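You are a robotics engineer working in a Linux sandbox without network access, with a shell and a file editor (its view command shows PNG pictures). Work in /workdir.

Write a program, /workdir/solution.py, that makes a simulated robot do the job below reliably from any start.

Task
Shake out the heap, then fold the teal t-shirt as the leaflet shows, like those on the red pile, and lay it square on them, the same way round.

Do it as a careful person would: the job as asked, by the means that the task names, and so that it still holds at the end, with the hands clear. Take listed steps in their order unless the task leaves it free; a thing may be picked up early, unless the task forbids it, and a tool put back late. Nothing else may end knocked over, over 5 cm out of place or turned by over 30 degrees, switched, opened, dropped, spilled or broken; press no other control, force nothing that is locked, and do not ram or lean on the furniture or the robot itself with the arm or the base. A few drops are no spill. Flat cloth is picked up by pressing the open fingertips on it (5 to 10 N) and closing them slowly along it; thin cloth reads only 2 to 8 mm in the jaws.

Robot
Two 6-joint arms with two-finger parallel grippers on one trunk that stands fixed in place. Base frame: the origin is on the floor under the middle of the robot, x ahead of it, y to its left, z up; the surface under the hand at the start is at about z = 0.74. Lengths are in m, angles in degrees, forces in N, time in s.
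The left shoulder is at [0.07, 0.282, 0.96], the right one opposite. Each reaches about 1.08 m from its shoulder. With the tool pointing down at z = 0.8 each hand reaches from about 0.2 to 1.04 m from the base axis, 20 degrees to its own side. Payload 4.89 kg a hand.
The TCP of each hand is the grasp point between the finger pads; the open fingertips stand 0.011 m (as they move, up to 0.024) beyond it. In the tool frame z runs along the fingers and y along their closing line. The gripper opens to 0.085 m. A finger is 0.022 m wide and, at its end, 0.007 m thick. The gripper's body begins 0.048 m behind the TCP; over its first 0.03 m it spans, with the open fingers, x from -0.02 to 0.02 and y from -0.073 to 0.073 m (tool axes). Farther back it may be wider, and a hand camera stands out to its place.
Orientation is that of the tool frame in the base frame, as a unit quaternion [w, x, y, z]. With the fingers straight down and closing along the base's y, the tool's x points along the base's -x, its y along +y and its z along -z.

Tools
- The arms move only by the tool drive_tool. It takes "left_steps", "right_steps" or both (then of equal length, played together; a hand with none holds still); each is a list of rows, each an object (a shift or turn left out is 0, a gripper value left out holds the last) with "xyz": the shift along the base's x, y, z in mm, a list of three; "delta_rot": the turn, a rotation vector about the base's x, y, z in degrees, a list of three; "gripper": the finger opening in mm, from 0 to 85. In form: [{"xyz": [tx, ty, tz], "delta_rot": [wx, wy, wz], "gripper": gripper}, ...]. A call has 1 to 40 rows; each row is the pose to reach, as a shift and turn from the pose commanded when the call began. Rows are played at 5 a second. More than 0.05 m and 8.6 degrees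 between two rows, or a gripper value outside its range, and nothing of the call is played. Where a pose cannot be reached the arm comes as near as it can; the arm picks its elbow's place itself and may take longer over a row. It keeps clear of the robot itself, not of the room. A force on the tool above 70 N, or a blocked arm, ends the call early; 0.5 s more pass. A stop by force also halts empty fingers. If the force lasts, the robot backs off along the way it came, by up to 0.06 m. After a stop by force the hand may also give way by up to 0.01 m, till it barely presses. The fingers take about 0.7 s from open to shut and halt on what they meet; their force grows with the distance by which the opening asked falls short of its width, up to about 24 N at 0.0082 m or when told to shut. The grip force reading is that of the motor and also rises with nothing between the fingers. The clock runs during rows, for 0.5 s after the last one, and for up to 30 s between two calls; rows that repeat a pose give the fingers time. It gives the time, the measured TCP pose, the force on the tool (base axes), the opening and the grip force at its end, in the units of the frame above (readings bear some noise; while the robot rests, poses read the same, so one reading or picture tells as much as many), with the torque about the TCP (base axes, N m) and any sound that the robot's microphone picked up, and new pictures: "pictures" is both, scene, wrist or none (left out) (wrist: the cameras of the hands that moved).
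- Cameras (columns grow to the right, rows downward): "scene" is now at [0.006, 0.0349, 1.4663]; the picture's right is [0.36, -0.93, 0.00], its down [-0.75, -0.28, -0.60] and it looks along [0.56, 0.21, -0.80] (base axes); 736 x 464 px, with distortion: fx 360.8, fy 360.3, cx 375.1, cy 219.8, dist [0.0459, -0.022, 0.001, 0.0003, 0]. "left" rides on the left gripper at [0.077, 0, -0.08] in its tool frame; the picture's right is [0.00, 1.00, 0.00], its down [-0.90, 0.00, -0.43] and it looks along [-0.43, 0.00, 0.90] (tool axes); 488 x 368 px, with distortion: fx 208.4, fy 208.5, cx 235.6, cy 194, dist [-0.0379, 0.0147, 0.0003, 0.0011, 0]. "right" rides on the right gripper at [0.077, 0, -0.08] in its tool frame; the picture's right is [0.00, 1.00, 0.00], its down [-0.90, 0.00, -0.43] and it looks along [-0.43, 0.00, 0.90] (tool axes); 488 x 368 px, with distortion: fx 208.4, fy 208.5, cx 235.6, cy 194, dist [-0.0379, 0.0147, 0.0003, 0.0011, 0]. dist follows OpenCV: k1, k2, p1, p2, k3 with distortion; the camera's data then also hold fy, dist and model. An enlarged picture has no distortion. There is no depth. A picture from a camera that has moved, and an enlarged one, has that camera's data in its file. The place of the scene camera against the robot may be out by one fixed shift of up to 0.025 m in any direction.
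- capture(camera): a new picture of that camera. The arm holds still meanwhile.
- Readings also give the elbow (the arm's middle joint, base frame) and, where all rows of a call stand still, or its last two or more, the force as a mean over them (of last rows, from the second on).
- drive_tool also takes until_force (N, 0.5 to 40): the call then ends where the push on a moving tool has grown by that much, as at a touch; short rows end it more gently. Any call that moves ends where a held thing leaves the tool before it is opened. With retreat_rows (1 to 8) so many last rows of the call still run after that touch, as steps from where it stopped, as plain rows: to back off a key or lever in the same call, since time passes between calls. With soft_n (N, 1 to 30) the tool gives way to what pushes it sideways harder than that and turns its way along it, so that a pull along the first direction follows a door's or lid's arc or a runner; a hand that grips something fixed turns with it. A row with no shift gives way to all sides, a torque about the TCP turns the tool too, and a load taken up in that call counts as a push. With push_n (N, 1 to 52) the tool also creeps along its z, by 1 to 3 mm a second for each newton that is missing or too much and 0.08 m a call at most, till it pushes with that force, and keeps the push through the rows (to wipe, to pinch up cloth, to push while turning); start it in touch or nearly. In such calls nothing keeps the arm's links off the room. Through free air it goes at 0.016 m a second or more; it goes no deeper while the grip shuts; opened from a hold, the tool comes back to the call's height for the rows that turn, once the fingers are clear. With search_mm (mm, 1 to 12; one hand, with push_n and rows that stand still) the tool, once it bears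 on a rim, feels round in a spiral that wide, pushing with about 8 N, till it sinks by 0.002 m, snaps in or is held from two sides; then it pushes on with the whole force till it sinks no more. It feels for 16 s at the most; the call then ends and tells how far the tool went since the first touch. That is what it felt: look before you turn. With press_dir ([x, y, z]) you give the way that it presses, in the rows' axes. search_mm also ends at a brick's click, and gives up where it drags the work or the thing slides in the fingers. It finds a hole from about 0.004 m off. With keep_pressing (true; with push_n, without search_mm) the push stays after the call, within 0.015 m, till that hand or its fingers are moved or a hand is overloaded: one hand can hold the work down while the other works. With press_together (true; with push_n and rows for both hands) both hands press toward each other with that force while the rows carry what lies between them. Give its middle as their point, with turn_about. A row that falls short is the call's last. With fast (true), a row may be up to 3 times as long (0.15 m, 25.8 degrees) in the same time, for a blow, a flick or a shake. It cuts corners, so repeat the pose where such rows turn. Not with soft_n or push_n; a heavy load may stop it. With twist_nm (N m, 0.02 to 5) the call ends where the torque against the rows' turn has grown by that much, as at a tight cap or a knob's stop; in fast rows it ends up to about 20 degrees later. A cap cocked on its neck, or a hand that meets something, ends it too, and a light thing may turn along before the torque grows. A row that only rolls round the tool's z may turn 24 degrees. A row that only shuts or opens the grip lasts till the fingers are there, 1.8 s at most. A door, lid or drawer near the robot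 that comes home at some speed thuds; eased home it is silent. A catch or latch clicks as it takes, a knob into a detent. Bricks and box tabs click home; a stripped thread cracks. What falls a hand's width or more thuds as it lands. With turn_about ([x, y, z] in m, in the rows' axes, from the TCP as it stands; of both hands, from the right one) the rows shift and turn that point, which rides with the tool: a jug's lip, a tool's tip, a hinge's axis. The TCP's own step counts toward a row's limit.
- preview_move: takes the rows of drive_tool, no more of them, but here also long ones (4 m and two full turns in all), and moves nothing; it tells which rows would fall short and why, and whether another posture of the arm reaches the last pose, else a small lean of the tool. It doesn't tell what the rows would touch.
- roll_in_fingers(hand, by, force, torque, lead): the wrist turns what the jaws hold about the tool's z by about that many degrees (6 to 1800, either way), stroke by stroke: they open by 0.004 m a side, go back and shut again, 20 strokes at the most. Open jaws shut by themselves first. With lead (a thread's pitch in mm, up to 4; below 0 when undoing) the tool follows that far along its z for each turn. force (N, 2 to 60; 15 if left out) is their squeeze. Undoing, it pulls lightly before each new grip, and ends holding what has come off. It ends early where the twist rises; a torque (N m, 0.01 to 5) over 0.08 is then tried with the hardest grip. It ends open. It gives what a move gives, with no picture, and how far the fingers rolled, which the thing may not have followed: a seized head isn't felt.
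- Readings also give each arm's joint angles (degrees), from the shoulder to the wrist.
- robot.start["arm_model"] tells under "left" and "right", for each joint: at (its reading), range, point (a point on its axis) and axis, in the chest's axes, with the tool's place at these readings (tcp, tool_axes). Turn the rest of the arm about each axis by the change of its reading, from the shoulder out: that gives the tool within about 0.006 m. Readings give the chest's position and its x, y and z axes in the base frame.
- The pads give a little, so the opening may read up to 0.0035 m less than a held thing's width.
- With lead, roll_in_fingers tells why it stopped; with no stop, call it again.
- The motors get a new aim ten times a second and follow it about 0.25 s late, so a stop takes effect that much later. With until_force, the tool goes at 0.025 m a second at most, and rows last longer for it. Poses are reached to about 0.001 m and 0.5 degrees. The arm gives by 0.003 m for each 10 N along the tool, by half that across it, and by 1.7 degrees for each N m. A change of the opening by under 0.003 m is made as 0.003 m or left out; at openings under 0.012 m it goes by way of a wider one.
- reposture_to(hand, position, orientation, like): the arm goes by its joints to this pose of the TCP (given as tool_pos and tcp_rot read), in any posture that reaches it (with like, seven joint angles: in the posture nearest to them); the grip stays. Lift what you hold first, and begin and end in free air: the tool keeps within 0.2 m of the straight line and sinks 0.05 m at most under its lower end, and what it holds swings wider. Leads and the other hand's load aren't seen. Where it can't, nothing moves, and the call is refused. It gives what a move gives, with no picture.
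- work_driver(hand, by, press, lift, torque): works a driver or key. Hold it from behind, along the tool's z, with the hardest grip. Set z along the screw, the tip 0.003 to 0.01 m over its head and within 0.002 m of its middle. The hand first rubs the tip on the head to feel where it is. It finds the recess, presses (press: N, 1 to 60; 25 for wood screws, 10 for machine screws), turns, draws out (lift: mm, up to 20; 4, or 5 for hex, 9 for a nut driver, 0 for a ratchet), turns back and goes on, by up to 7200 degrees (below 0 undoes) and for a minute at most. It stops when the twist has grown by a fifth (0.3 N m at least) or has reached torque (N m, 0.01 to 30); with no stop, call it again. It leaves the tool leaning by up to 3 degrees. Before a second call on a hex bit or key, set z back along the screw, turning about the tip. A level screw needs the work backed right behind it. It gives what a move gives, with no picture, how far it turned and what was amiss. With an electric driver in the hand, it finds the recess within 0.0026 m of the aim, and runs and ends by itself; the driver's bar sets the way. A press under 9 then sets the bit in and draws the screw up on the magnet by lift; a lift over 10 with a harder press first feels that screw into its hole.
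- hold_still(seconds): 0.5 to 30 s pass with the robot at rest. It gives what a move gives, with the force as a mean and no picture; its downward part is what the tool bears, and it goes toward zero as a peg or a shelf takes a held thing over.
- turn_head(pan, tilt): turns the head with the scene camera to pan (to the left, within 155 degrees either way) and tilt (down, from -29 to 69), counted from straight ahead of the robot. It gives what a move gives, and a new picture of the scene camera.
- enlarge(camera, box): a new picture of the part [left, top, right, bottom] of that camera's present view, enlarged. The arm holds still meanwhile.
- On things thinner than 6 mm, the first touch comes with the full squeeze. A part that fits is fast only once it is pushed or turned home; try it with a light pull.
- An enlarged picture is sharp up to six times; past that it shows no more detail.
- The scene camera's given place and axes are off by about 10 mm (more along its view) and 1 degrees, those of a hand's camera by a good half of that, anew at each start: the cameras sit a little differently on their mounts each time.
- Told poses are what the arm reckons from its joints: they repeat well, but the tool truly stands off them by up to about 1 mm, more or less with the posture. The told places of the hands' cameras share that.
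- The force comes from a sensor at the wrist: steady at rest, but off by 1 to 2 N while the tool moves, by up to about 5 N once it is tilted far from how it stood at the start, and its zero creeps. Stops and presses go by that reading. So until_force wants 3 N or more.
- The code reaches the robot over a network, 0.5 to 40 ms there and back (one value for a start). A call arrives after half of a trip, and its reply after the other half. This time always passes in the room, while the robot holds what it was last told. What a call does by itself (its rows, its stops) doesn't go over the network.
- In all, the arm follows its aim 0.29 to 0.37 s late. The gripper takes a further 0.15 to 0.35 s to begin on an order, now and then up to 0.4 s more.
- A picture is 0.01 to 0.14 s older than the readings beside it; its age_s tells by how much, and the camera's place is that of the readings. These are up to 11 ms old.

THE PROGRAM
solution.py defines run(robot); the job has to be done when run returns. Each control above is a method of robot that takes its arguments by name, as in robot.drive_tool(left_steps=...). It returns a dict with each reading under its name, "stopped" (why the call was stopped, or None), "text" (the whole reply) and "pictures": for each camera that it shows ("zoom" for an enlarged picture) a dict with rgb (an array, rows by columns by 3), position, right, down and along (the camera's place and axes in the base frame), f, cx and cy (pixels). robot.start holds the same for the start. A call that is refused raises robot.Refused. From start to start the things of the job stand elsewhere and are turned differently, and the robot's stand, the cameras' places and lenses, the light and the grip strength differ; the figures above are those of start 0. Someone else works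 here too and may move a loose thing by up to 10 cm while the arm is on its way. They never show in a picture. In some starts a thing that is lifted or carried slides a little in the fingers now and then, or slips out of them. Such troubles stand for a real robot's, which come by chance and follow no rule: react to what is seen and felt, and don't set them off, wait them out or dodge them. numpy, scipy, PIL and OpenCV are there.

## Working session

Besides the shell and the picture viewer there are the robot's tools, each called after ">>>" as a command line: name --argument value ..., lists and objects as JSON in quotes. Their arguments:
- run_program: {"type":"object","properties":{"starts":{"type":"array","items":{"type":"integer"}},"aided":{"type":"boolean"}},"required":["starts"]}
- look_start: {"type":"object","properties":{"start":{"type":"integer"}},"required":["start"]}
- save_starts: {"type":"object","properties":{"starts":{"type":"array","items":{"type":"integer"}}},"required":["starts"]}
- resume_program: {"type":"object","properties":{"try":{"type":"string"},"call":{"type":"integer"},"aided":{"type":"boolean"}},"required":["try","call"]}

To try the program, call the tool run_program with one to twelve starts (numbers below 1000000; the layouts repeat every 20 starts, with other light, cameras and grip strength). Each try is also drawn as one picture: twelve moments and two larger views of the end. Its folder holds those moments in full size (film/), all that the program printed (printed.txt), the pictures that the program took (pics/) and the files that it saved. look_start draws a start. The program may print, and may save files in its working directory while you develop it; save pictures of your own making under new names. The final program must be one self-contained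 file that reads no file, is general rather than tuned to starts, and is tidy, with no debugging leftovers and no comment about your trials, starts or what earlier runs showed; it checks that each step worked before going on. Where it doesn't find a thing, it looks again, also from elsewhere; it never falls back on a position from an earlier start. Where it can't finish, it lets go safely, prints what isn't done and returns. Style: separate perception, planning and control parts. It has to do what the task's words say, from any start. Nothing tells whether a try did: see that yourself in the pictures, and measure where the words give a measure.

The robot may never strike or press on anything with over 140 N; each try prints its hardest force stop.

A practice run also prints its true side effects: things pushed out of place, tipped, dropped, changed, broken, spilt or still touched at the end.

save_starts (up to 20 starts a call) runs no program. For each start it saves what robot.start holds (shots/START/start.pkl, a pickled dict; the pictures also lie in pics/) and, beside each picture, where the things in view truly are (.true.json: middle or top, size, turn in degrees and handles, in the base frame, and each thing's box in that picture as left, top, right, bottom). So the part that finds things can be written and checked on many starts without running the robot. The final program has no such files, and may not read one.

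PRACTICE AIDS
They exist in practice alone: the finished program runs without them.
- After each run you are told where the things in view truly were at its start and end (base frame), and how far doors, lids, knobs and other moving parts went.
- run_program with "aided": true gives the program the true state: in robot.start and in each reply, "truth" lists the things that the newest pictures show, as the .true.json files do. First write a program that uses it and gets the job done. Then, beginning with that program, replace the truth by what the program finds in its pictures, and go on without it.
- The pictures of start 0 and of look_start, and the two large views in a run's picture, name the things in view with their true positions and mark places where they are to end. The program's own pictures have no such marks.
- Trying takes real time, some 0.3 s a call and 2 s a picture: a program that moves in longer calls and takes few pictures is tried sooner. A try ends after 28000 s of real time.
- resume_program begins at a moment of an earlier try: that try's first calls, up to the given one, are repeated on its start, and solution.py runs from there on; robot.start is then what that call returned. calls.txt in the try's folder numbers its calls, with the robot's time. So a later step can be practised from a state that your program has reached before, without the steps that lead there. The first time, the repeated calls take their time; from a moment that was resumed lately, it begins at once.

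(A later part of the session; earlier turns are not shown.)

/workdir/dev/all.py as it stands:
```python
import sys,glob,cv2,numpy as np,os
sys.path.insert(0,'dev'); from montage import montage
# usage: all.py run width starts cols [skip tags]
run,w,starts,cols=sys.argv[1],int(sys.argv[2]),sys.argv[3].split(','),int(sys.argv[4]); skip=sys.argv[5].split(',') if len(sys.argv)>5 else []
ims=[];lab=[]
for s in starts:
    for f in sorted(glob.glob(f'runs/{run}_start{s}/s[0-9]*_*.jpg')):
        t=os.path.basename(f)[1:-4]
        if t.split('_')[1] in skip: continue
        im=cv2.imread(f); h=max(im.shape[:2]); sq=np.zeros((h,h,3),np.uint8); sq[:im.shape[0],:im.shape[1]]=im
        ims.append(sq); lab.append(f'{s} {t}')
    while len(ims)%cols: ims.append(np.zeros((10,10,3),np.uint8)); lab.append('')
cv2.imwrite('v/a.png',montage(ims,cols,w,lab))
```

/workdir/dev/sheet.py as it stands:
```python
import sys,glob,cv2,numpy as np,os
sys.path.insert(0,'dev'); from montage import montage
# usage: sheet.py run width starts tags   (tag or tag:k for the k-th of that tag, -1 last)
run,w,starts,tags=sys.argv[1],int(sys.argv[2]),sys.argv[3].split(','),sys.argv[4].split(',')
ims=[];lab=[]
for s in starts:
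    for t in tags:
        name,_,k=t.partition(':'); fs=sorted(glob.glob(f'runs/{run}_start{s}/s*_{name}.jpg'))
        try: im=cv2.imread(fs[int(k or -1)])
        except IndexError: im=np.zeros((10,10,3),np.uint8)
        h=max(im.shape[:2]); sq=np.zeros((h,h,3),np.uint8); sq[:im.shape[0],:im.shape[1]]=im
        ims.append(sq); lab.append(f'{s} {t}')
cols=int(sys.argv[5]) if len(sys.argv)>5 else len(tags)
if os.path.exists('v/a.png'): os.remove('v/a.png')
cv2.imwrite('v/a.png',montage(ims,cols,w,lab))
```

>>> run_program --starts '[3,13,8,5,12,16,14,19,0,7,2,11]' --aided true

```text
start 3: the program ran to its end; ended at 138 s after 86 calls; force stops 0; side effects: none; picture: runs/012_start3/film.png
truly, at the start (base frame, m): teal t-shirt middle [0.46, 0.047, 0.742], its own corners (two of the hem, then the upper outer ends) [[0.23, -0.121, 0.742], [0.227, 0.212, 0.742], [0.573, 0.3, 0.743], [0.577, -0.205, 0.743]], the middle of its top edge [0.663, 0.048, 0.742], 100% lying open; t-shirt leaflet middle [0.771, -0.389, 0.873], turned -95.0 degrees; folded red t-shirt middle [0.354, -0.37, 0.771], turned -94.0 degrees; folded red t-shirt middle [0.364, -0.371, 0.75], turned -96.0 degrees
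truly, at the end (base frame, m): teal t-shirt middle [0.348, -0.375, 0.795], its own corners (two of the hem, then the upper outer ends) [[0.443, -0.328, 0.792], [0.432, -0.423, 0.799], [0.352, -0.328, 0.787], [0.356, -0.42, 0.796]], the middle of its top edge [0.455, -0.397, 0.788], 28% lying open

start 13: the program ran to its end; ended at 101 s after 63 calls; force stops 0; side effects: none; picture: runs/012_start13/film.png
truly, at the start (base frame, m): teal t-shirt middle [0.461, 0.057, 0.742], its own corners (two of the hem, then the upper outer ends) [[0.23, -0.111, 0.742], [0.229, 0.222, 0.742], [0.575, 0.31, 0.743], [0.577, -0.195, 0.743]], the middle of its top edge [0.664, 0.058, 0.742], 100% lying open; t-shirt leaflet middle [0.797, -0.307, 0.873], turned -89.0 degrees; folded red t-shirt middle [0.389, -0.342, 0.771], turned -70.0 degrees; folded red t-shirt middle [0.397, -0.333, 0.75], turned -73.0 degrees
truly, at the end (base frame, m): teal t-shirt middle [0.574, 0.069, 0.752], its own corners (two of the hem, then the upper outer ends) [[0.477, 0.107, 0.747], [0.497, 0.012, 0.761], [0.538, 0.12, 0.749], [0.545, 0.014, 0.746]], the middle of its top edge [0.448, 0.072, 0.742], 29% lying open; folded red t-shirt middle [0.397, -0.333, 0.75], turned -73.0 degrees; folded red t-shirt middle [0.389, -0.342, 0.771], turned -70.0 degrees; t-shirt leaflet middle [0.797, -0.307, 0.873], turned -89.0 degrees

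start 8: the program ran to its end; ended at 100 s after 66 calls; force stops 0; side effects: shirt pile is still touched; shirt is still touched; picture: runs/012_start8/film.png
truly, at the start (base frame, m): teal t-shirt middle [0.434, 0.023, 0.742], its own corners (two of the hem, then the upper outer ends) [[0.204, -0.145, 0.742], [0.201, 0.188, 0.742], [0.547, 0.276, 0.743], [0.551, -0.229, 0.743]], the middle of its top edge [0.637, 0.024, 0.742], 100% lying open; t-shirt leaflet middle [0.78, -0.375, 0.873], turned -87.0 degrees; folded red t-shirt middle [0.363, -0.369, 0.771], turned -91.0 degrees; folded red t-shirt middle [0.373, -0.367, 0.75], turned -94.0 degrees
truly, at the end (base frame, m): teal t-shirt middle [0.575, 0.034, 0.751], its own corners (two of the hem, then the upper outer ends) [[0.483, 0.067, 0.753], [0.493, -0.026, 0.758], [0.538, 0.084, 0.749], [0.543, -0.026, 0.745]], the middle of its top edge [0.449, 0.033, 0.742], 29% lying open; folded red t-shirt middle [0.374, -0.367, 0.75], turned -94.0 degrees; folded red t-shirt middle [0.364, -0.368, 0.769], turned -91.0 degrees; t-shirt leaflet middle [0.78, -0.375, 0.873], turned -87.0 degrees

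start 5: the program ran to its end; ended at 131 s after 83 calls; force stops 0; side effects: shirt is still touched; picture: runs/012_start5/film.png
truly, at the start (base frame, m): teal t-shirt middle [0.455, 0.058, 0.742], its own corners (two of the hem, then the upper outer ends) [[0.22, -0.104, 0.742], [0.227, 0.229, 0.742], [0.575, 0.308, 0.743], [0.565, -0.197, 0.743]], the middle of its top edge [0.658, 0.054, 0.742], 100% lying open; t-shirt leaflet middle [0.766, -0.338, 0.873], turned -95.0 degrees; folded red t-shirt middle [0.46, -0.363, 0.771], turned -87.0 degrees; folded red t-shirt middle [0.471, -0.357, 0.75], turned -90.0 degrees
truly, at the end (base frame, m): teal t-shirt middle [0.533, 0.288, 1.083], its own corners (two of the hem, then the upper outer ends) [[0.602, 0.294, 1.17], [0.614, 0.336, 0.993], [0.582, 0.261, 1.011], [0.544, 0.279, 1.058]], the middle of its top edge [0.613, 0.291, 1.106], 10% lying open; folded red t-shirt middle [0.46, -0.363, 0.771], turned -87.0 degrees; folded red t-shirt middle [0.471, -0.357, 0.75], turned -90.0 degrees; t-shirt leaflet middle [0.766, -0.338, 0.873], turned -95.0 degrees

start 12: the program ran to its end; ended at 144 s after 87 calls; force stops 0; side effects: none; picture: runs/012_start12/film.png
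truly, at the start (base frame, m): teal t-shirt middle [0.455, 0.024, 0.742], its own corners (two of the hem, then the upper outer ends) [[0.225, -0.144, 0.742], [0.222, 0.189, 0.742], [0.568, 0.277, 0.743], [0.572, -0.228, 0.743]], the middle of its top edge [0.658, 0.025, 0.742], 100% lying open; t-shirt leaflet middle [0.771, -0.385, 0.873], turned -85.0 degrees; folded red t-shirt middle [0.448, -0.404, 0.771], turned -91.0 degrees; folded red t-shirt middle [0.458, -0.402, 0.75], turned -93.0 degrees
truly, at the end (base frame, m): teal t-shirt middle [0.441, -0.393, 0.794], its own corners (two of the hem, then the upper outer ends) [[0.542, -0.35, 0.792], [0.542, -0.441, 0.79], [0.457, -0.352, 0.791], [0.448, -0.442, 0.796]], the middle of its top edge [0.549, -0.391, 0.789], 28% lying open

start 16: the program ran to its end; ended at 114 s after 71 calls; force stops 0; side effects: shirt is still touched; picture: runs/012_start16/film.png
truly, at the start (base frame, m): teal t-shirt middle [0.462, 0.057, 0.742], its own corners (two of the hem, then the upper outer ends) [[0.229, -0.107, 0.742], [0.232, 0.226, 0.742], [0.58, 0.308, 0.743], [0.574, -0.197, 0.743]], the middle of its top edge [0.665, 0.055, 0.742], 100% lying open; t-shirt leaflet middle [0.757, -0.397, 0.873], turned -94.0 degrees; folded red t-shirt middle [0.453, -0.395, 0.771], turned -65.0 degrees; folded red t-shirt middle [0.46, -0.389, 0.75], turned -68.0 degrees
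truly, at the end (base frame, m): teal t-shirt middle [0.32, -0.407, 0.913], its own corners (two of the hem, then the upper outer ends) [[0.35, -0.346, 0.961], [0.374, -0.444, 0.957], [0.293, -0.367, 0.945], [0.335, -0.458, 0.938]], the middle of its top edge [0.378, -0.391, 0.951], 14% lying open; folded red t-shirt middle [0.453, -0.395, 0.771], turned -65.0 degrees; folded red t-shirt middle [0.46, -0.389, 0.75], turned -68.0 degrees; t-shirt leaflet middle [0.757, -0.397, 0.873], turned -94.0 degrees

start 14: the program ran to its end; ended at 141 s after 86 calls; force stops 0; side effects: none; picture: runs/012_start14/film.png
truly, at the start (base frame, m): teal t-shirt middle [0.557, 0.06, 0.742], its own corners (two of the hem, then the upper outer ends) [[0.322, -0.102, 0.742], [0.329, 0.231, 0.742], [0.677, 0.31, 0.743], [0.667, -0.195, 0.743]], the middle of its top edge [0.76, 0.056, 0.742], 100% lying open; folded red t-shirt middle [0.538, -0.348, 0.771], turned -73.0 degrees; folded red t-shirt middle [0.547, -0.337, 0.75], turned -75.0 degrees; t-shirt leaflet middle [0.837, -0.371, 0.873], turned -90.0 degrees
truly, at the end (base frame, m): teal t-shirt middle [0.531, -0.343, 0.793], its own corners (two of the hem, then the upper outer ends) [[0.605, -0.275, 0.791], [0.639, -0.394, 0.785], [0.532, -0.31, 0.787], [0.542, -0.379, 0.791]], the middle of its top edge [0.643, -0.328, 0.783], 30% lying open

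start 19: the program ran to its end; ended at 130 s after 86 calls; force stops 0; side effects: none; picture: runs/012_start19/film.png
truly, at the start (base frame, m): teal t-shirt middle [0.497, -0.014, 0.742], its own corners (two of the hem, then the upper outer ends) [[0.257, -0.168, 0.742], [0.275, 0.165, 0.742], [0.625, 0.232, 0.743], [0.598, -0.272, 0.743]], the middle of its top edge [0.7, -0.025, 0.742], 100% lying open; t-shirt leaflet middle [0.812, -0.453, 0.873], turned -88.0 degrees; folded red t-shirt middle [0.401, -0.394, 0.771], turned -94.0 degrees; folded red t-shirt middle [0.411, -0.395, 0.75], turned -97.0 degrees
truly, at the end (base frame, m): teal t-shirt middle [0.396, -0.389, 0.796], its own corners (two of the hem, then the upper outer ends) [[0.491, -0.361, 0.792], [0.478, -0.446, 0.791], [0.393, -0.356, 0.788], [0.402, -0.435, 0.803]], the middle of its top edge [0.506, -0.386, 0.783], 28% lying open

start 0: the program ran to its end; ended at 196 s after 120 calls; force stops 0; side effects: none; picture: runs/012_start0/film.png
truly, at the start (base frame, m): teal t-shirt middle [0.455, 0.301, 0.772], its own corners (two of the hem, then the upper outer ends) [[0.534, 0.305, 0.741], [0.462, 0.296, 0.741], [0.406, 0.399, 0.741], [0.51, 0.224, 0.741]], the middle of its top edge [0.371, 0.323, 0.745], 20% lying open; folded red t-shirt middle [0.479, -0.232, 0.771], turned -60.0 degrees; folded red t-shirt middle [0.485, -0.228, 0.75], turned -63.0 degrees; t-shirt leaflet middle [0.818, -0.356, 0.873], turned -94.0 degrees
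truly, at the end (base frame, m): teal t-shirt middle [0.813, 0.133, 0.758], its own corners (two of the hem, then the upper outer ends) [[0.869, -0.043, 0.742], [0.902, 0.252, 0.742], [0.813, 0.351, 0.749], [0.789, 0.013, 0.741]], the middle of its top edge [0.801, 0.158, 0.741], 35% lying open; t-shirt leaflet middle [0.818, -0.356, 0.873], turned -94.0 degrees; folded red t-shirt middle [0.485, -0.228, 0.75], turned -63.0 degrees; folded red t-shirt middle [0.479, -0.232, 0.771], turned -60.0 degrees

start 7: the program ran to its end; ended at 199 s after 116 calls; force stops 0; side effects: shirt is still touched; picture: runs/012_start7/film.png
truly, at the start (base frame, m): teal t-shirt middle [0.505, 0.151, 0.772], its own corners (two of the hem, then the upper outer ends) [[0.584, 0.156, 0.741], [0.512, 0.147, 0.741], [0.456, 0.249, 0.741], [0.56, 0.074, 0.741]], the middle of its top edge [0.421, 0.173, 0.745], 20% lying open; t-shirt leaflet middle [0.761, -0.515, 0.873], turned -93.0 degrees; folded red t-shirt middle [0.479, -0.402, 0.771], turned -113.0 degrees; folded red t-shirt middle [0.488, -0.397, 0.75], turned -116.0 degrees
truly, at the end (base frame, m): teal t-shirt middle [0.708, 0.029, 0.899], its own corners (two of the hem, then the upper outer ends) [[0.724, 0.161, 1.081], [0.731, -0.074, 1.051], [0.672, -0.107, 0.807], [0.758, 0.181, 0.741]], the middle of its top edge [0.66, -0.001, 0.742], 18% lying open

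start 2: the program ran to its end; ended at 196 s after 122 calls; force stops 1, the hardest at 70 N; side effects: none; picture: runs/012_start2/film.png
truly, at the start (base frame, m): teal t-shirt middle [0.411, 0.269, 0.772], its own corners (two of the hem, then the upper outer ends) [[0.332, 0.265, 0.741], [0.404, 0.274, 0.741], [0.46, 0.171, 0.741], [0.356, 0.346, 0.741]], the middle of its top edge [0.495, 0.247, 0.745], 20% lying open; t-shirt leaflet middle [0.726, -0.397, 0.873], turned -93.0 degrees; folded red t-shirt middle [0.378, -0.339, 0.771], turned -79.0 degrees; folded red t-shirt middle [0.388, -0.327, 0.75], turned -82.0 degrees
truly, at the end (base frame, m): teal t-shirt middle [0.402, 0.076, 0.748], its own corners (two of the hem, then the upper outer ends) [[0.344, -0.179, 0.742], [0.551, 0.04, 0.752], [0.393, 0.261, 0.759], [0.542, -0.05, 0.746]], the middle of its top edge [0.466, 0.198, 0.748], 48% lying open; folded red t-shirt middle [0.388, -0.327, 0.75], turned -82.0 degrees; folded red t-shirt middle [0.378, -0.339, 0.771], turned -79.0 degrees; t-shirt leaflet middle [0.726, -0.397, 0.873], turned -93.0 degrees

start 11: the program ran to its end; ended at 198 s after 119 calls; force stops 0; side effects: none; picture: runs/012_start11/film.png
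truly, at the start (base frame, m): teal t-shirt middle [0.411, 0.319, 0.772], its own corners (two of the hem, then the upper outer ends) [[0.332, 0.315, 0.741], [0.404, 0.324, 0.741], [0.46, 0.221, 0.741], [0.356, 0.396, 0.741]], the middle of its top edge [0.495, 0.297, 0.745], 20% lying open; t-shirt leaflet middle [0.731, -0.302, 0.873], turned -81.0 degrees; folded red t-shirt middle [0.41, -0.237, 0.771], turned -108.0 degrees; folded red t-shirt middle [0.419, -0.235, 0.75], turned -110.0 degrees
truly, at the end (base frame, m): teal t-shirt middle [0.483, 0.103, 0.745], its own corners (two of the hem, then the upper outer ends) [[0.701, 0.236, 0.742], [0.693, -0.019, 0.765], [0.381, 0.12, 0.756], [0.399, 0.31, 0.743]], the middle of its top edge [0.284, 0.08, 0.743], 77% lying open
```

```bash
cd /workdir && for s in 3 13 8 5 12 16 14 19; do echo "== $s"; grep -E "ONPILE|^!!|>>" runs/012_start$s/log.txt | grep -v "as much as was asked" | sed -E 's/\.0([],])/\1/g' | cut -c1-400; done; python dev/sheet.py 012 330 3,5,12,14,19 twist,touch,laid,slipped,endhead,end
```

```text
== 3
  ONPILE touch box [[-105, -96], [-8, -99], [-13, 95], [-108, 91]] neck [ 1. -6.] hem [[-10, 46], [-15, -54]] top 0.929
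  ONPILE laid box [[-98, -97], [90, -96], [86, 94], [-93, 94]] neck [98. -5.] hem [[87, 46], [82, -52]] top 0.826
  ONPILE slipped box [[-93, 94], [-98, -97], [91, -90], [87, 99]] neck [97.  1.] hem [[86, 47], [82, -41]] top 0.82
  ONPILE endhead box [[-99, -97], [94, -102], [89, 99], [-89, 89]] neck [103. -22.] hem [[87, 46], [81, -49]] top 0.823
!! inspect the shirt lies 23 mm off the pile's edges
!! turn the shirt lies 23 mm off the pile's edges
== 13
  #63 drive t=100.8 r=1453 l[0.504, 0.177, 0.817] F[0.1, 1.1, -0.4] o42.4 g0.1 r[0.502, -0.042, 0.808] F[1.6, 0.7, 0.7] o41.9 g0.0 >> left hand out of reach, approached as far as the arm can: row 1 (row 1: joint 6 at its end (1 is at the shoulder); short by 0.009 m and 1.0 degrees)
!! scoop_up a hand did not get where it had to go
!! turn a hand did not get where it had to go
== 8
  #63 drive t=96.1 r=1261 l[0.501, 0.147, 0.778] F[-3.1, -2.2, 1.9] o36.0 g0.0 r[0.503, -0.085, 0.777] F[-4.6, 1.5, 4.9] o36.8 g0.1 >> the right forearm leant on something, up to 15 N
  #65 drive t=98.3 r=1283 l[0.502, 0.143, 0.774] F[-2.6, -2.1, 1.7] o36.0 g0.1 r[0.505, -0.081, 0.774] F[-4.4, 1.5, 5.1] o36.8 g0.0 >> the right forearm leant on something, up to 38 N stops so far: 1 stopped in row 3 (right hand): the arm was blocked; the commanded pose is now the measured one
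  #66 drive t=99.7 r=1302 l[0.502, 0.143, 0.774] F[-2.6, -2, 1.9] o0.0 g32.0 r[0.505, -0.08, 0.774] F[-4.4, 1.5, 4.7] o0.0 g32.7 >> the right forearm leant on something, up to 7 N stops so far: 1
!! scoop_up the shirt was not in the fingers after scooping
!! turn the shirt was not in the fingers after scooping
== 5
  ONPILE touch box [[-98, 93], [-94, -93], [-53, -91], [-65, 97]] neck [-135.  -11.] hem [[-70, 25], [-85, -34]] top 0.983
  ONPILE laid box [[-83, 94], [-78, -97], [91, -82], [85, 91]] neck [81. -4.] hem [[87, 36], [81, -41]] top 0.836
  ONPILE slipped box [[-65, 154], [-51, -36], [132, 13], [92, 151]] neck [103.  72.] hem [[100, 113], [109, 52]] top 0.877
  ONPILE endhead box [[48, 659], [194, 627], [200, 695], [55, 729]] neck [190. 647.] hem [[179, 648], [190, 700]] top 1.224
!! measure the hand camera did not see the top of the pile
!! inspect the hand camera did not see the top of the pile
!! turn the hand camera did not see the top of the pile
== 12
  ONPILE touch box [[-113, 94], [-99, -95], [-28, -75], [-28, 89]] neck [-52.   0.] hem [[-35, 34], [-31, -38]] top 0.96
  ONPILE laid box [[-93, 97], [-86, -94], [92, -89], [92, 93]] neck [86.  2.] hem [[93, 44], [96, -46]] top 0.824
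  ONPILE slipped box [[-94, 97], [-85, -94], [94, -93], [93, 100]] neck [91.  7.] hem [[96, 48], [96, -38]] top 0.822
  ONPILE endhead box [[-96, 100], [-91, -80], [96, -93], [94, 104]] neck [103.  12.] hem [[96, 53], [97, -38]] top 0.828
== 16
  #65 drive t=102.0 r=1295 l[0.495, 0.12, 0.776] F[-1.5, 4.4, -3.9] o42.6 g0.1 r[0.503, -0.067, 0.777] F[0.5, -1.7, 0.4] o42.6 g0.0 >> the right forearm leant on something, up to 13 N
  #71 drive t=114.1 r=1613 l[0.299, -0.3, 0.973] F[0, 1.7, -3.9] o4.9 g26.0 r[0.391, -0.492, 0.974] F[0.5, 0.7, 0.6] o4.9 g25.9 >> left hand out of reach, approached as far as the arm can: row 17 (row 17: the arm would meet the other arm; short by 0.01 m and 0.0 degrees)
!! turn a hand did not get where it had to go
== 14
  ONPILE touch box [[-154, 102], [-135, -81], [-34, -75], [-34, 101]] neck [-53.   1.] hem [[-42, 38], [-48, -70]] top 0.931
  ONPILE laid box [[-95, 109], [-100, -77], [93, -81], [85, 107]] neck [76. -1.] hem [[81, 44], [75, -74]] top 0.822
  ONPILE slipped box [[-95, 111], [-101, -77], [95, -83], [89, 106]] neck [80. -0.] hem [[83, 47], [82, -71]] top 0.82
  ONPILE endhead box [[-90, 110], [-102, -78], [93, -102], [90, 105]] neck [105. -13.] hem [[85, 49], [81, -75]] top 0.819
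!! inspect the shirt lies 23 mm off the pile's edges
!! turn the shirt lies 23 mm off the pile's edges
== 19
  ONPILE touch box [[-112, -92], [-31, -98], [-22, 91], [-109, 98]] neck [-39.   2.] hem [[-20, 38], [-28, -44]] top 0.943
  ONPILE laid box [[-93, -92], [75, -99], [88, 93], [-93, 99]] neck [76.  1.] hem [[91, 42], [83, -46]] top 0.835
  ONPILE slipped box [[-95, -92], [82, -101], [91, 83], [-93, 99]] neck [73.  1.] hem [[89, 30], [82, -49]] top 0.83
  ONPILE endhead box [[-91, -89], [83, -102], [94, 100], [-94, 99]] neck [104.  16.] hem [[87, 40], [81, -46]] top 0.827
```

View /workdir/v/a.png

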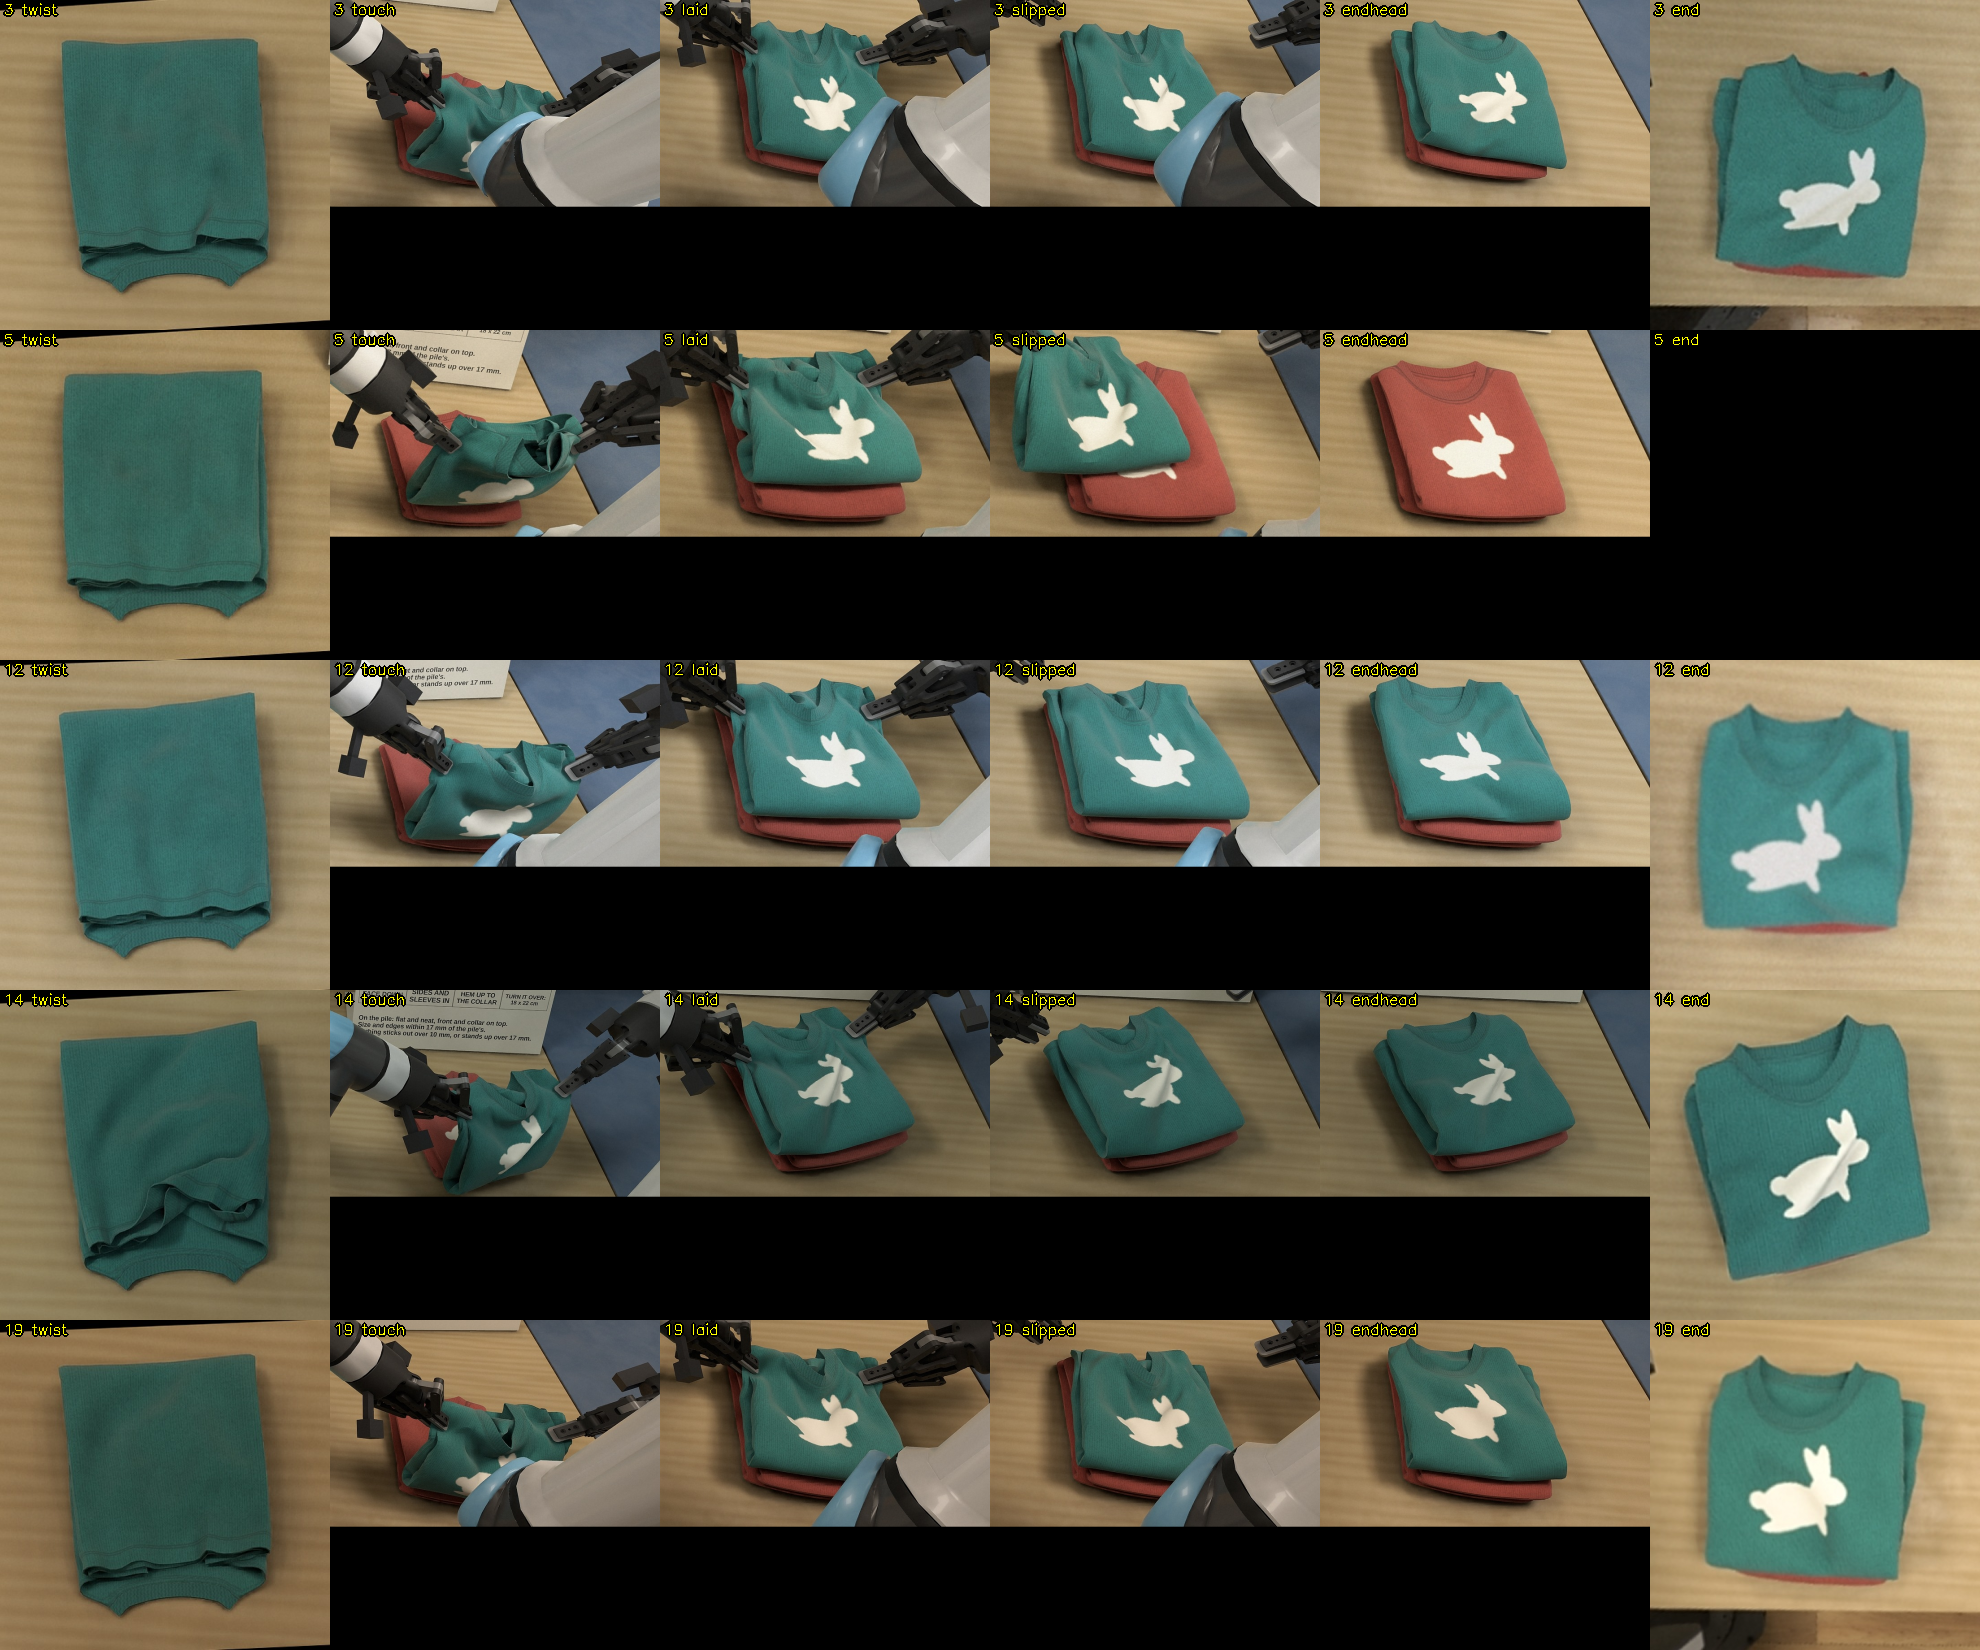

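```bash
cd /workdir && for s in 0 7 2 11; do echo "== $s"; grep -E "^!!|>>|fit |span|^> (lay|find|fold|draw|let)" runs/012_start$s/log.txt | grep -v "as much as was asked" | cut -c1-330; done; python dev/all.py 012 235 0,7,2,11 8 trail
```

```text
== 0
  fit [] misfit 0.1616 sleeves 0.186 [0.251 0.254] 13.7
> find_two_ends
> lay_by_corners
  span 0.43684979387442113
  fit [] misfit 0.1845 sleeves 0.148 [0.146 0.17 ] 1.9
> find_two_ends
> lay_by_corners
  span 0.444197316629035
  fit [] misfit 0.1263 sleeves 0.064 [0.676 0.194] 179.7
  #89 drive t=141.5 r=2322 l[0.326, 0.385, 0.784] F[0.5, -0.9, 1.0] o36.4 g0.0 r[0.58, 0.088, 0.775] F[-0.8, -0.2, -0.2] o36.0 g0.1 >> left hand out of reach, approached as far as the arm can: row 3 (row 3: the arm would meet the robot's body; short by 0.01 m and 0.0 degrees)
> lay_by_corners
  span 0.4079484877620644
  fit [] misfit 0.0819 sleeves 0.060 [0.697 0.218] -176.2
> lay_by_hem
  span 0.2748064946757646
  #114 drive t=186.6 r=2802 l[0.809, 0.318, 1.204] F[-1.9, -1.0, -3.5] o2.7 g6.3 r[0.8, 0.037, 1.209] F[-0.3, 0.8, -0.3] o2.4 g23.6 >> the left wrist leant on something, up to 37 N stops so far: 1 stopped in row 6 (left hand): the arm was blocked; the commanded pose is now the measured one
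!! lay_by_hem a hand did not get where it had to go
!! step a hand did not get where it had to go
> let_go
  #115 drive t=187.6 r=2809 l[0.795, 0.316, 1.203] F[-2.1, -1.4, -1.1] o2.7 g6.4 r[0.788, 0.036, 1.208] F[-0.7, 0.5, -0.7] o2.4 g23.8 >> the left wrist leant on something, up to 23 N stops so far: 2 stopped in row 3 (left hand): the arm was blocked; the commanded pose is now the measured one
  #116 drive t=189.5 r=2825 l[0.794, 0.317, 1.204] F[0.7, -0.8, -0.4] o45.6 g0.0 r[0.788, 0.037, 1.21] F[-0.5, 0.1, -0.2] o44.8 g0.2 >> the left wrist leant on something, up to 15 N stops so far: 2
  #117 drive t=192.4 r=2830 l[0.551, 0.29, 1.224] F[-0.3, -0.2, 0.6] o45.6 g0.1 r[0.549, -0.29, 1.224] F[-0.4, -0.4, -0.3] o44.8 g0.1 >> the left wrist leant on something, up to 13 N stops so far: 2
  fit [] misfit 0.1577 sleeves 0.124 [1.034 0.086] 164.7
  #120 drive t=195.6 r=2835 l[0.83, 0.332, 0.845] F[-0.4, 0.2, 0.2] o36.4 g0.0 r[0.855, -0.006, 0.844] F[-0.7, -0.4, -0.7] o35.6 g0.1 >> stops so far: 2
== 7
  fit [] misfit 0.1658 sleeves 0.185 [0.3   0.087] 17.8
> find_two_ends
> lay_by_corners
  span 0.4225972393322641
  fit [] misfit 0.1571 sleeves 0.126 [0.636 0.06 ] -176.1
> lay_by_hem
  span 0.23886883340409854
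  #64 drive t=97.8 r=1481 l[0.793, 0.169, 1.198] F[0.6, -1.2, 0.0] o4.0 g11.2 r[0.802, -0.074, 1.208] F[0.7, 0.4, 0.0] o3.3 g39.1 >> the left wrist leant on something, up to 82 N hardest press of base, trunk or arm so far: 81 N stops so far: 1 stopped in row 5 (left hand): the arm was blocked; the commanded pose is now the measu
!! lay_by_hem a hand did not get where it had to go
!! step a hand did not get where it had to go
> let_go
  #65 drive t=101.8 r=1534 l[0.537, 0.172, 0.824] F[0.5, -0.3, 1.0] o4.0 g11.6 r[0.546, -0.072, 0.824] F[0.5, 0.3, 0.2] o3.3 g38.4 >> hardest press of base, trunk or arm so far: 81 N stops so far: 1
  #66 drive t=103.9 r=1559 l[0.537, 0.172, 0.824] F[0.1, 0.6, 0.7] o44.9 g0.0 r[0.546, -0.072, 0.824] F[0.6, -0.4, 0.2] o45.5 g0.0 >> hardest press of base, trunk or arm so far: 81 N stops so far: 1
  #67 drive t=105.1 r=1578 l[0.537, 0.172, 0.924] F[0.3, 0.4, -0.2] o44.9 g0.1 r[0.545, -0.072, 0.924] F[0.8, -0.1, -0.7] o45.5 g0.0 >> hardest press of base, trunk or arm so far: 81 N stops so far: 1
  #68 drive t=107.1 r=1586 l[0.55, 0.29, 1.224] F[0.1, 0.9, -0.1] o44.9 g0.1 r[0.55, -0.29, 1.224] F[0.7, 0.3, -0.5] o45.5 g0.1 >> hardest press of base, trunk or arm so far: 81 N stops so far: 1
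  fit [] misfit 0.1745 sleeves 0.162 [0.796 0.083] -179.5
> find_two_ends
  #71 drive t=109.0 r=1591 l[0.563, 0.082, 0.924] F[-0.2, 0.2, 0.1] o49.5 g0.0 >> hardest press of base, trunk or arm so far: 81 N stops so far: 1
  #72 drive t=110.2 r=1592 l[0.563, 0.082, 0.834] F[-0.1, 0.5, 1.3] o49.5 g0.0 >> hardest press of base, trunk or arm so far: 81 N stops so far: 1
  #74 drive t=119.1 r=1716 l[0.563, 0.081, 0.777] F[-0.2, -0.5, 2.9] o4.0 g9.8 >> hardest press of base, trunk or arm so far: 81 N stops so far: 1
  #75 drive t=121.8 r=1748 l[0.531, -0.125, 1.349] F[0.7, -0.1, -1.9] o4.0 g10.1 >> hardest press of base, trunk or arm so far: 81 N stops so far: 1
  #76 drive t=123.6 r=1776 l[0.531, -0.126, 1.349] F[-0.9, 0.1, -1.5] o4.0 g8.8 >> hardest press of base, trunk or arm so far: 81 N stops so far: 1
  #77 drive t=127.2 r=1822 l[0.535, 0.378, 0.794] F[0.3, -0.8, -0.1] o4.0 g9.2 >> hardest press of base, trunk or arm so far: 81 N stops so far: 1
  #78 drive t=128.7 r=1842 l[0.536, 0.379, 0.794] F[0.3, 0.1, 0.9] o45.1 g0.1 >> hardest press of base, trunk or arm so far: 81 N stops so far: 1
  #79 drive t=129.7 r=1846 l[0.535, 0.379, 0.894] F[-0.2, 0.5, 0.4] o45.1 g0.0 >> hardest press of base, trunk or arm so far: 81 N stops so far: 1
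  #80 drive t=131.1 r=1849 l[0.55, 0.29, 1.223] F[-0.2, 0.1, 0.0] o45.1 g0.1 >> hardest press of base, trunk or arm so far: 81 N stops so far: 1
  #83 drive t=132.9 r=1854 l[0.485, 0.036, 0.844] F[0.0, -0.2, 0.8] o36.1 g0.0 >> hardest press of base, trunk or arm so far: 81 N stops so far: 1
  #84 drive t=134.2 r=1863 l[0.485, 0.035, 0.774] F[0.0, 0.4, 1.6] o36.1 g0.9 >> hardest press of base, trunk or arm so far: 81 N stops so far: 1
  #85 drive t=140.2 r=2033 l[0.486, 0.036, 0.771] F[1.3, 0.7, 7.3] o6.8 g5.6 >> hardest press of base, trunk or arm so far: 81 N stops so far: 1
  #86 drive t=142.6 r=2073 l[0.531, -0.125, 1.346] F[-0.4, 0.2, -2.0] o3.3 g39.2 >> hardest press of base, trunk or arm so far: 81 N stops so far: 1
  #87 drive t=144.6 r=2090 l[0.531, -0.125, 1.346] F[-0.8, -0.2, -1.4] o3.3 g38.7 >> hardest press of base, trunk or arm so far: 81 N stops so far: 1
  #88 drive t=148.2 r=2134 l[0.535, 0.378, 0.795] F[0.3, -0.6, 0.9] o3.3 g39.0 >> hardest press of base, trunk or arm so far: 81 N stops so far: 1
  #91 drive t=150.9 r=2171 r[0.648, 0.008, 0.845] F[0.2, -0.1, -0.3] o36.3 g0.0 >> hardest press of base, trunk or arm so far: 81 N stops so far: 1
  #92 drive t=153.0 r=2195 r[0.648, 0.01, 0.773] F[0.4, 0.2, 0.3] o36.3 g0.0 >> hardest press of base, trunk or arm so far: 81 N stops so far: 1
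  #93 drive t=159.0 r=2285 r[0.648, 0.01, 0.767] F[-0.6, 1.9, 6.8] o3.5 g12.8 >> hardest press of base, trunk or arm so far: 81 N stops so far: 1
> lay_by_corners
  #94 drive t=160.1 r=2298 l[0.536, 0.378, 0.874] F[0.3, 0.0, -0.2] o3.3 g39.1 r[0.647, 0.009, 0.843] F[-0.2, 0.6, -1.2] o3.3 g12.3 >> hardest press of base, trunk or arm so far: 81 N stops so far: 1
  #95 drive t=162.1 r=2315 l[0.569, 0.233, 1.173] F[0.3, 0.1, -0.2] o3.3 g38.9 r[0.571, -0.133, 1.174] F[0.0, 0.1, -0.8] o3.3 g12.1 >> hardest press of base, trunk or arm so far: 81 N stops so far: 1
  #97 drive t=165.0 r=2341 l[0.57, 0.252, 1.174] F[-0.1, -0.5, -0.3] o3.3 g38.6 r[0.57, -0.152, 1.174] F[0.7, 0.8, -0.6] o3.3 g11.9 >> hardest press of base, trunk or arm so far: 81 N stops so far: 1
  #98 drive t=166.8 r=2362 l[0.569, 0.252, 1.174] F[0.3, -0.5, -0.2] o3.3 g38.6 r[0.571, -0.152, 1.175] F[0.5, 1.6, -0.1] o3.3 g11.5 >> hardest press of base, trunk or arm so far: 81 N stops so far: 1
  span 0.4036010040184692
  #100 drive t=170.5 r=2417 l[0.367, 0.251, 0.786] F[1.2, -0.6, 1.6] o3.3 g38.9 r[0.366, -0.152, 0.786] F[0.5, 0.7, 0.2] o3.3 g11.4 >> hardest press of base, trunk or arm so far: 81 N stops so far: 1
  #101 drive t=171.9 r=2431 l[0.366, 0.252, 0.787] F[0.1, 0.0, 0.1] o45.1 g0.0 r[0.366, -0.152, 0.786] F[0.3, 0.5, 0.3] o45.5 g0.0 >> hardest press of base, trunk or arm so far: 81 N stops so far: 1
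  #102 drive t=172.9 r=2452 l[0.366, 0.252, 0.886] F[-0.3, 0.4, 0.0] o45.1 g0.0 r[0.366, -0.152, 0.886] F[0.0, 0.6, 0.0] o45.5 g0.0 >> hardest press of base, trunk or arm so far: 81 N stops so far: 1
  #103 drive t=175.3 r=2458 l[0.551, 0.29, 1.224] F[-0.1, 0.3, 0.3] o45.1 g0.2 r[0.549, -0.289, 1.224] F[0.0, -0.3, -0.4] o45.5 g0.0 >> hardest press of base, trunk or arm so far: 81 N stops so far: 1
  fit [] misfit 0.1240 sleeves 0.103 [0.642 0.07 ] -177.5
> lay_by_hem
  #106 drive t=178.3 r=2464 l[0.551, -0.048, 0.844] F[-0.3, 1.0, 0.2] o36.1 g0.1 r[0.357, -0.144, 0.844] F[0.1, 0.2, 0.1] o36.3 g0.1 >> hardest press of base, trunk or arm so far: 81 N stops so far: 1
  #107 drive t=179.7 r=2479 l[0.552, -0.048, 0.774] F[-0.1, 0.6, 0.6] o36.1 g0.2 r[0.357, -0.144, 0.774] F[0.6, 0.2, 0.7] o36.3 g0.0 >> hardest press of base, trunk or arm so far: 81 N stops so far: 1
  #108 drive t=185.7 r=2572 l[0.552, -0.048, 0.766] F[-0.9, 0.7, 7.4] o2.4 g4.6 r[0.358, -0.143, 0.769] F[2.0, -0.1, 7.3] o3.5 g15.7 >> hardest press of base, trunk or arm so far: 81 N stops so far: 1
  #109 drive t=186.7 r=2589 l[0.551, -0.048, 0.842] F[0.1, -0.2, 0.1] o2.4 g3.9 r[0.357, -0.143, 0.846] F[0.4, 0.3, -0.5] o3.3 g14.7 >> hardest press of base, trunk or arm so far: 81 N stops so far: 1
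  #110 drive t=189.0 r=2618 l[0.551, 0.148, 1.263] F[-0.1, -0.3, -1.0] o2.4 g3.6 r[0.551, -0.049, 1.263] F[0.1, 0.1, -0.7] o3.3 g13.9 >> hardest press of base, trunk or arm so far: 81 N stops so far: 1
  #112 drive t=192.6 r=2656 l[0.551, 0.185, 1.262] F[0.3, 0.2, -0.3] o2.4 g4.0 r[0.55, -0.084, 1.263] F[0.6, 0.5, -0.4] o3.3 g13.9 >> hardest press of base, trunk or arm so far: 81 N stops so far: 1
  #113 drive t=194.8 r=2671 l[0.551, 0.185, 1.262] F[0.0, -1.1, -0.1] o2.4 g3.9 r[0.55, -0.084, 1.262] F[-0.1, 0.8, -0.7] o3.3 g14.4 >> hardest press of base, trunk or arm so far: 81 N stops so far: 1
  span 0.26976909622123113
  #116 drive t=199.0 r=2705 l[0.711, 0.186, 1.107] F[0.3, -0.3, -0.4] o2.4 g4.2 r[0.712, -0.086, 1.107] F[-0.1, 0.7, -0.4] o3.3 g13.6 >> hardest press of base, trunk or arm so far: 81 N stops so far: 1
== 2
  fit [] misfit 0.1506 sleeves 0.168 [0.219 0.348] -19.2
> find_two_ends
> lay_by_corners
  span 0.45835346269449334
  fit [] misfit 0.1226 sleeves 0.074 [0.652 0.059] 179.3
> lay_by_hem
  span 0.2843019040387761
  fit [] misfit 0.0153 sleeves 0.018 [0.735 0.065] -179.8
> lay_by_hem
  span 0.2743368938750652
  #81 drive t=127.8 r=1704 l[0.759, 0.203, 1.202] F[-0.6, 0.3, -0.6] o4.4 g6.8 r[0.756, -0.073, 1.202] F[0.1, 0.0, -0.1] o3.2 g7.0 >> the left forearm leant on something, up to 104 N stops so far: 1, the hardest at 70 N stopped in row 5 (right hand): the force on the tool passed its limit at 70 N (the readings are from after the
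!! lay_by_hem a hand did not get where it had to go
!! step a hand did not get where it had to go
> let_go
  #82 drive t=128.9 r=1716 l[0.719, 0.203, 1.203] F[0.1, 1.8, -0.6] o4.4 g7.1 r[0.717, -0.072, 1.201] F[-1.4, 0.9, 0.7] o3.2 g6.9 >> the left wrist leant on something, up to 29 N stops so far: 2, the hardest at 70 N stopped in row 3 (right hand): the arm was blocked; the commanded pose is now the measured one
  #83 drive t=130.3 r=1739 l[0.719, 0.203, 1.203] F[-0.3, 0.5, 0.8] o45.6 g0.1 r[0.717, -0.072, 1.201] F[-0.5, 0.3, 0.1] o45.2 g0.1 >> stops so far: 2, the hardest at 70 N
  #84 drive t=132.2 r=1753 l[0.55, 0.289, 1.224] F[-0.6, -1.0, -0.4] o45.6 g0.2 r[0.55, -0.29, 1.224] F[-1.6, -0.2, -0.2] o45.2 g0.1 >> stops so far: 2, the hardest at 70 N
  fit [] misfit 0.1667 sleeves 0.135 [0.965 0.102] 178.8
> find_two_ends
  #87 drive t=134.2 r=1758 l[0.748, 0.1, 0.925] F[-1.4, 0.8, 0.0] o50.4 g0.0 >> stops so far: 2, the hardest at 70 N
  #88 drive t=135.5 r=1762 l[0.749, 0.101, 0.834] F[-1.5, 0.7, 0.9] o50.4 g0.0 >> stops so far: 2, the hardest at 70 N
  #90 drive t=141.3 r=1861 l[0.748, 0.101, 0.777] F[0.2, 0.6, 3.3] o7.6 g13.9 >> stops so far: 2, the hardest at 70 N
  #91 drive t=144.3 r=1915 l[0.449, -0.087, 1.35] F[-1.0, 0.0, -0.2] o7.2 g13.3 >> stops so far: 2, the hardest at 70 N
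  #92 drive t=146.2 r=1947 l[0.449, -0.087, 1.351] F[-1.3, 0.7, -0.8] o7.2 g13.5 >> stops so far: 2, the hardest at 70 N
  #93 drive t=149.8 r=2039 l[0.45, 0.42, 0.793] F[-0.6, 0.4, 0.1] o7.2 g13.3 >> stops so far: 2, the hardest at 70 N
  #94 drive t=151.3 r=2071 l[0.45, 0.42, 0.793] F[-0.8, 1.2, 0.2] o45.2 g0.0 >> stops so far: 2, the hardest at 70 N
  #95 drive t=152.4 r=2088 l[0.45, 0.42, 0.893] F[-0.9, 0.1, -0.1] o45.2 g0.1 >> stops so far: 2, the hardest at 70 N
  #96 drive t=153.9 r=2099 l[0.549, 0.29, 1.224] F[-1.1, 0.4, -0.8] o45.2 g0.0 >> stops so far: 2, the hardest at 70 N
  #99 drive t=155.8 r=2105 l[0.378, 0.189, 0.845] F[-0.5, 1.4, -0.6] o36.0 g0.1 >> stops so far: 2, the hardest at 70 N
  #100 drive t=157.1 r=2116 l[0.379, 0.19, 0.774] F[-0.6, 0.1, 1.3] o36.0 g0.0 >> stops so far: 2, the hardest at 70 N
  #101 drive t=158.9 r=2152 l[0.379, 0.19, 0.772] F[0.4, 2.7, 7.2] o3.6 g24.9 >> stops so far: 2, the hardest at 70 N
  #102 drive t=161.7 r=2186 l[0.447, -0.088, 1.348] F[-0.3, 1.3, -0.4] o3.2 g24.5 >> stops so far: 2, the hardest at 70 N
  #103 drive t=163.8 r=2215 l[0.448, -0.087, 1.348] F[0.5, 0.9, -0.4] o3.2 g24.4 >> stops so far: 2, the hardest at 70 N
  #104 drive t=167.5 r=2261 l[0.449, 0.419, 0.795] F[-0.7, 0.3, 0.0] o3.2 g24.5 >> stops so far: 2, the hardest at 70 N
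  #107 drive t=169.6 r=2291 r[0.407, 0.013, 0.844] F[-0.3, -0.5, 0.6] o36.0 g0.2 >> stops so far: 2, the hardest at 70 N
  #108 drive t=170.8 r=2309 r[0.407, 0.014, 0.774] F[-0.4, -0.4, 1.3] o36.0 g0.1 >> stops so far: 2, the hardest at 70 N
  #109 drive t=176.9 r=2393 r[0.408, 0.015, 0.768] F[0.5, 1.9, 7.1] o3.2 g9.7 >> stops so far: 2, the hardest at 70 N
> lay_by_corners
  #110 drive t=178.0 r=2403 l[0.449, 0.42, 0.874] F[-0.7, 0.4, 0.4] o3.2 g24.5 r[0.408, 0.014, 0.845] F[-0.7, 0.1, 0.6] o3.2 g9.4 >> stops so far: 2, the hardest at 70 N
  #111 drive t=180.0 r=2426 l[0.554, 0.259, 1.174] F[-0.7, 0.8, -1.6] o3.2 g24.7 r[0.553, -0.128, 1.174] F[-1.2, 0.2, 0.3] o2.8 g9.1 >> stops so far: 2, the hardest at 70 N
  #113 drive t=183.2 r=2463 l[0.555, 0.284, 1.174] F[0.4, 0.5, 0.2] o3.2 g24.8 r[0.553, -0.153, 1.173] F[-0.5, 0.1, 0.1] o3.2 g9.8 >> stops so far: 2, the hardest at 70 N
  #114 drive t=185.1 r=2493 l[0.555, 0.284, 1.174] F[-0.1, 0.5, -0.7] o3.2 g24.4 r[0.554, -0.152, 1.174] F[-0.8, 0.8, 0.4] o3.2 g9.2 >> stops so far: 2, the hardest at 70 N
  span 0.43690020107848787
  #116 drive t=188.8 r=2543 l[0.35, 0.285, 0.786] F[0.5, 0.3, 0.8] o3.2 g25.2 r[0.35, -0.153, 0.787] F[-0.4, 0.5, 0.0] o3.2 g9.2 >> stops so far: 2, the hardest at 70 N
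  #117 drive t=190.9 r=2577 l[0.35, 0.285, 0.786] F[0.2, 1.0, -0.3] o45.2 g0.1 r[0.35, -0.152, 0.786] F[-0.4, -0.6, 0.1] o44.8 g0.0 >> stops so far: 2, the hardest at 70 N
  #118 drive t=192.0 r=2585 l[0.35, 0.285, 0.886] F[-0.4, 1.1, -0.4] o45.2 g0.0 r[0.35, -0.152, 0.886] F[-0.6, -0.3, 0.1] o44.8 g0.1 >> stops so far: 2, the hardest at 70 N
  #119 drive t=193.4 r=2587 l[0.549, 0.29, 1.224] F[-0.3, 1.0, 0.2] o45.2 g0.0 r[0.55, -0.29, 1.225] F[-0.6, 0.8, 0.2] o44.8 g0.0 >> stops so far: 2, the hardest at 70 N
  fit [] misfit 0.1768 sleeves 0.119 [ 0.231 -0.091] 38.4
  #122 drive t=195.7 r=2592 l[0.364, 0.271, 0.845] F[0.3, 1.3, 0.1] o36.0 g0.0 r[0.519, -0.04, 0.844] F[-1.2, -0.7, 0.0] o36.0 g0.0 >> stops so far: 2, the hardest at 70 N
== 11
  fit [] misfit 0.1498 sleeves 0.164 [0.219 0.398] -18.3
> find_two_ends
> lay_by_corners
  span 0.44449983180506447
  fit [] misfit 0.1265 sleeves 0.077 [0.657 0.202] -175.5
> lay_by_corners
  span 0.45835014346465114
  fit [] misfit 0.0816 sleeves 0.057 [0.706 0.129] 176.2
> lay_by_hem
  span 0.2750351893040081
  fit [] misfit 0.0135 sleeves 0.040 [0.708 0.165] -179.7
> lay_by_hem
  span 0.27433477056748007
  fit [] misfit 0.0133 sleeves 0.067 [0.713 0.162] 177.8
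> fold_side
  fit [1] misfit 0.0109 sleeves 0.054 [0.715 0.148] 177.9
> fold_side
> draw_right 1
  fit [1] misfit 0.0113 sleeves 0.023 [0.715 0.066] 179.0
> fold_side
```

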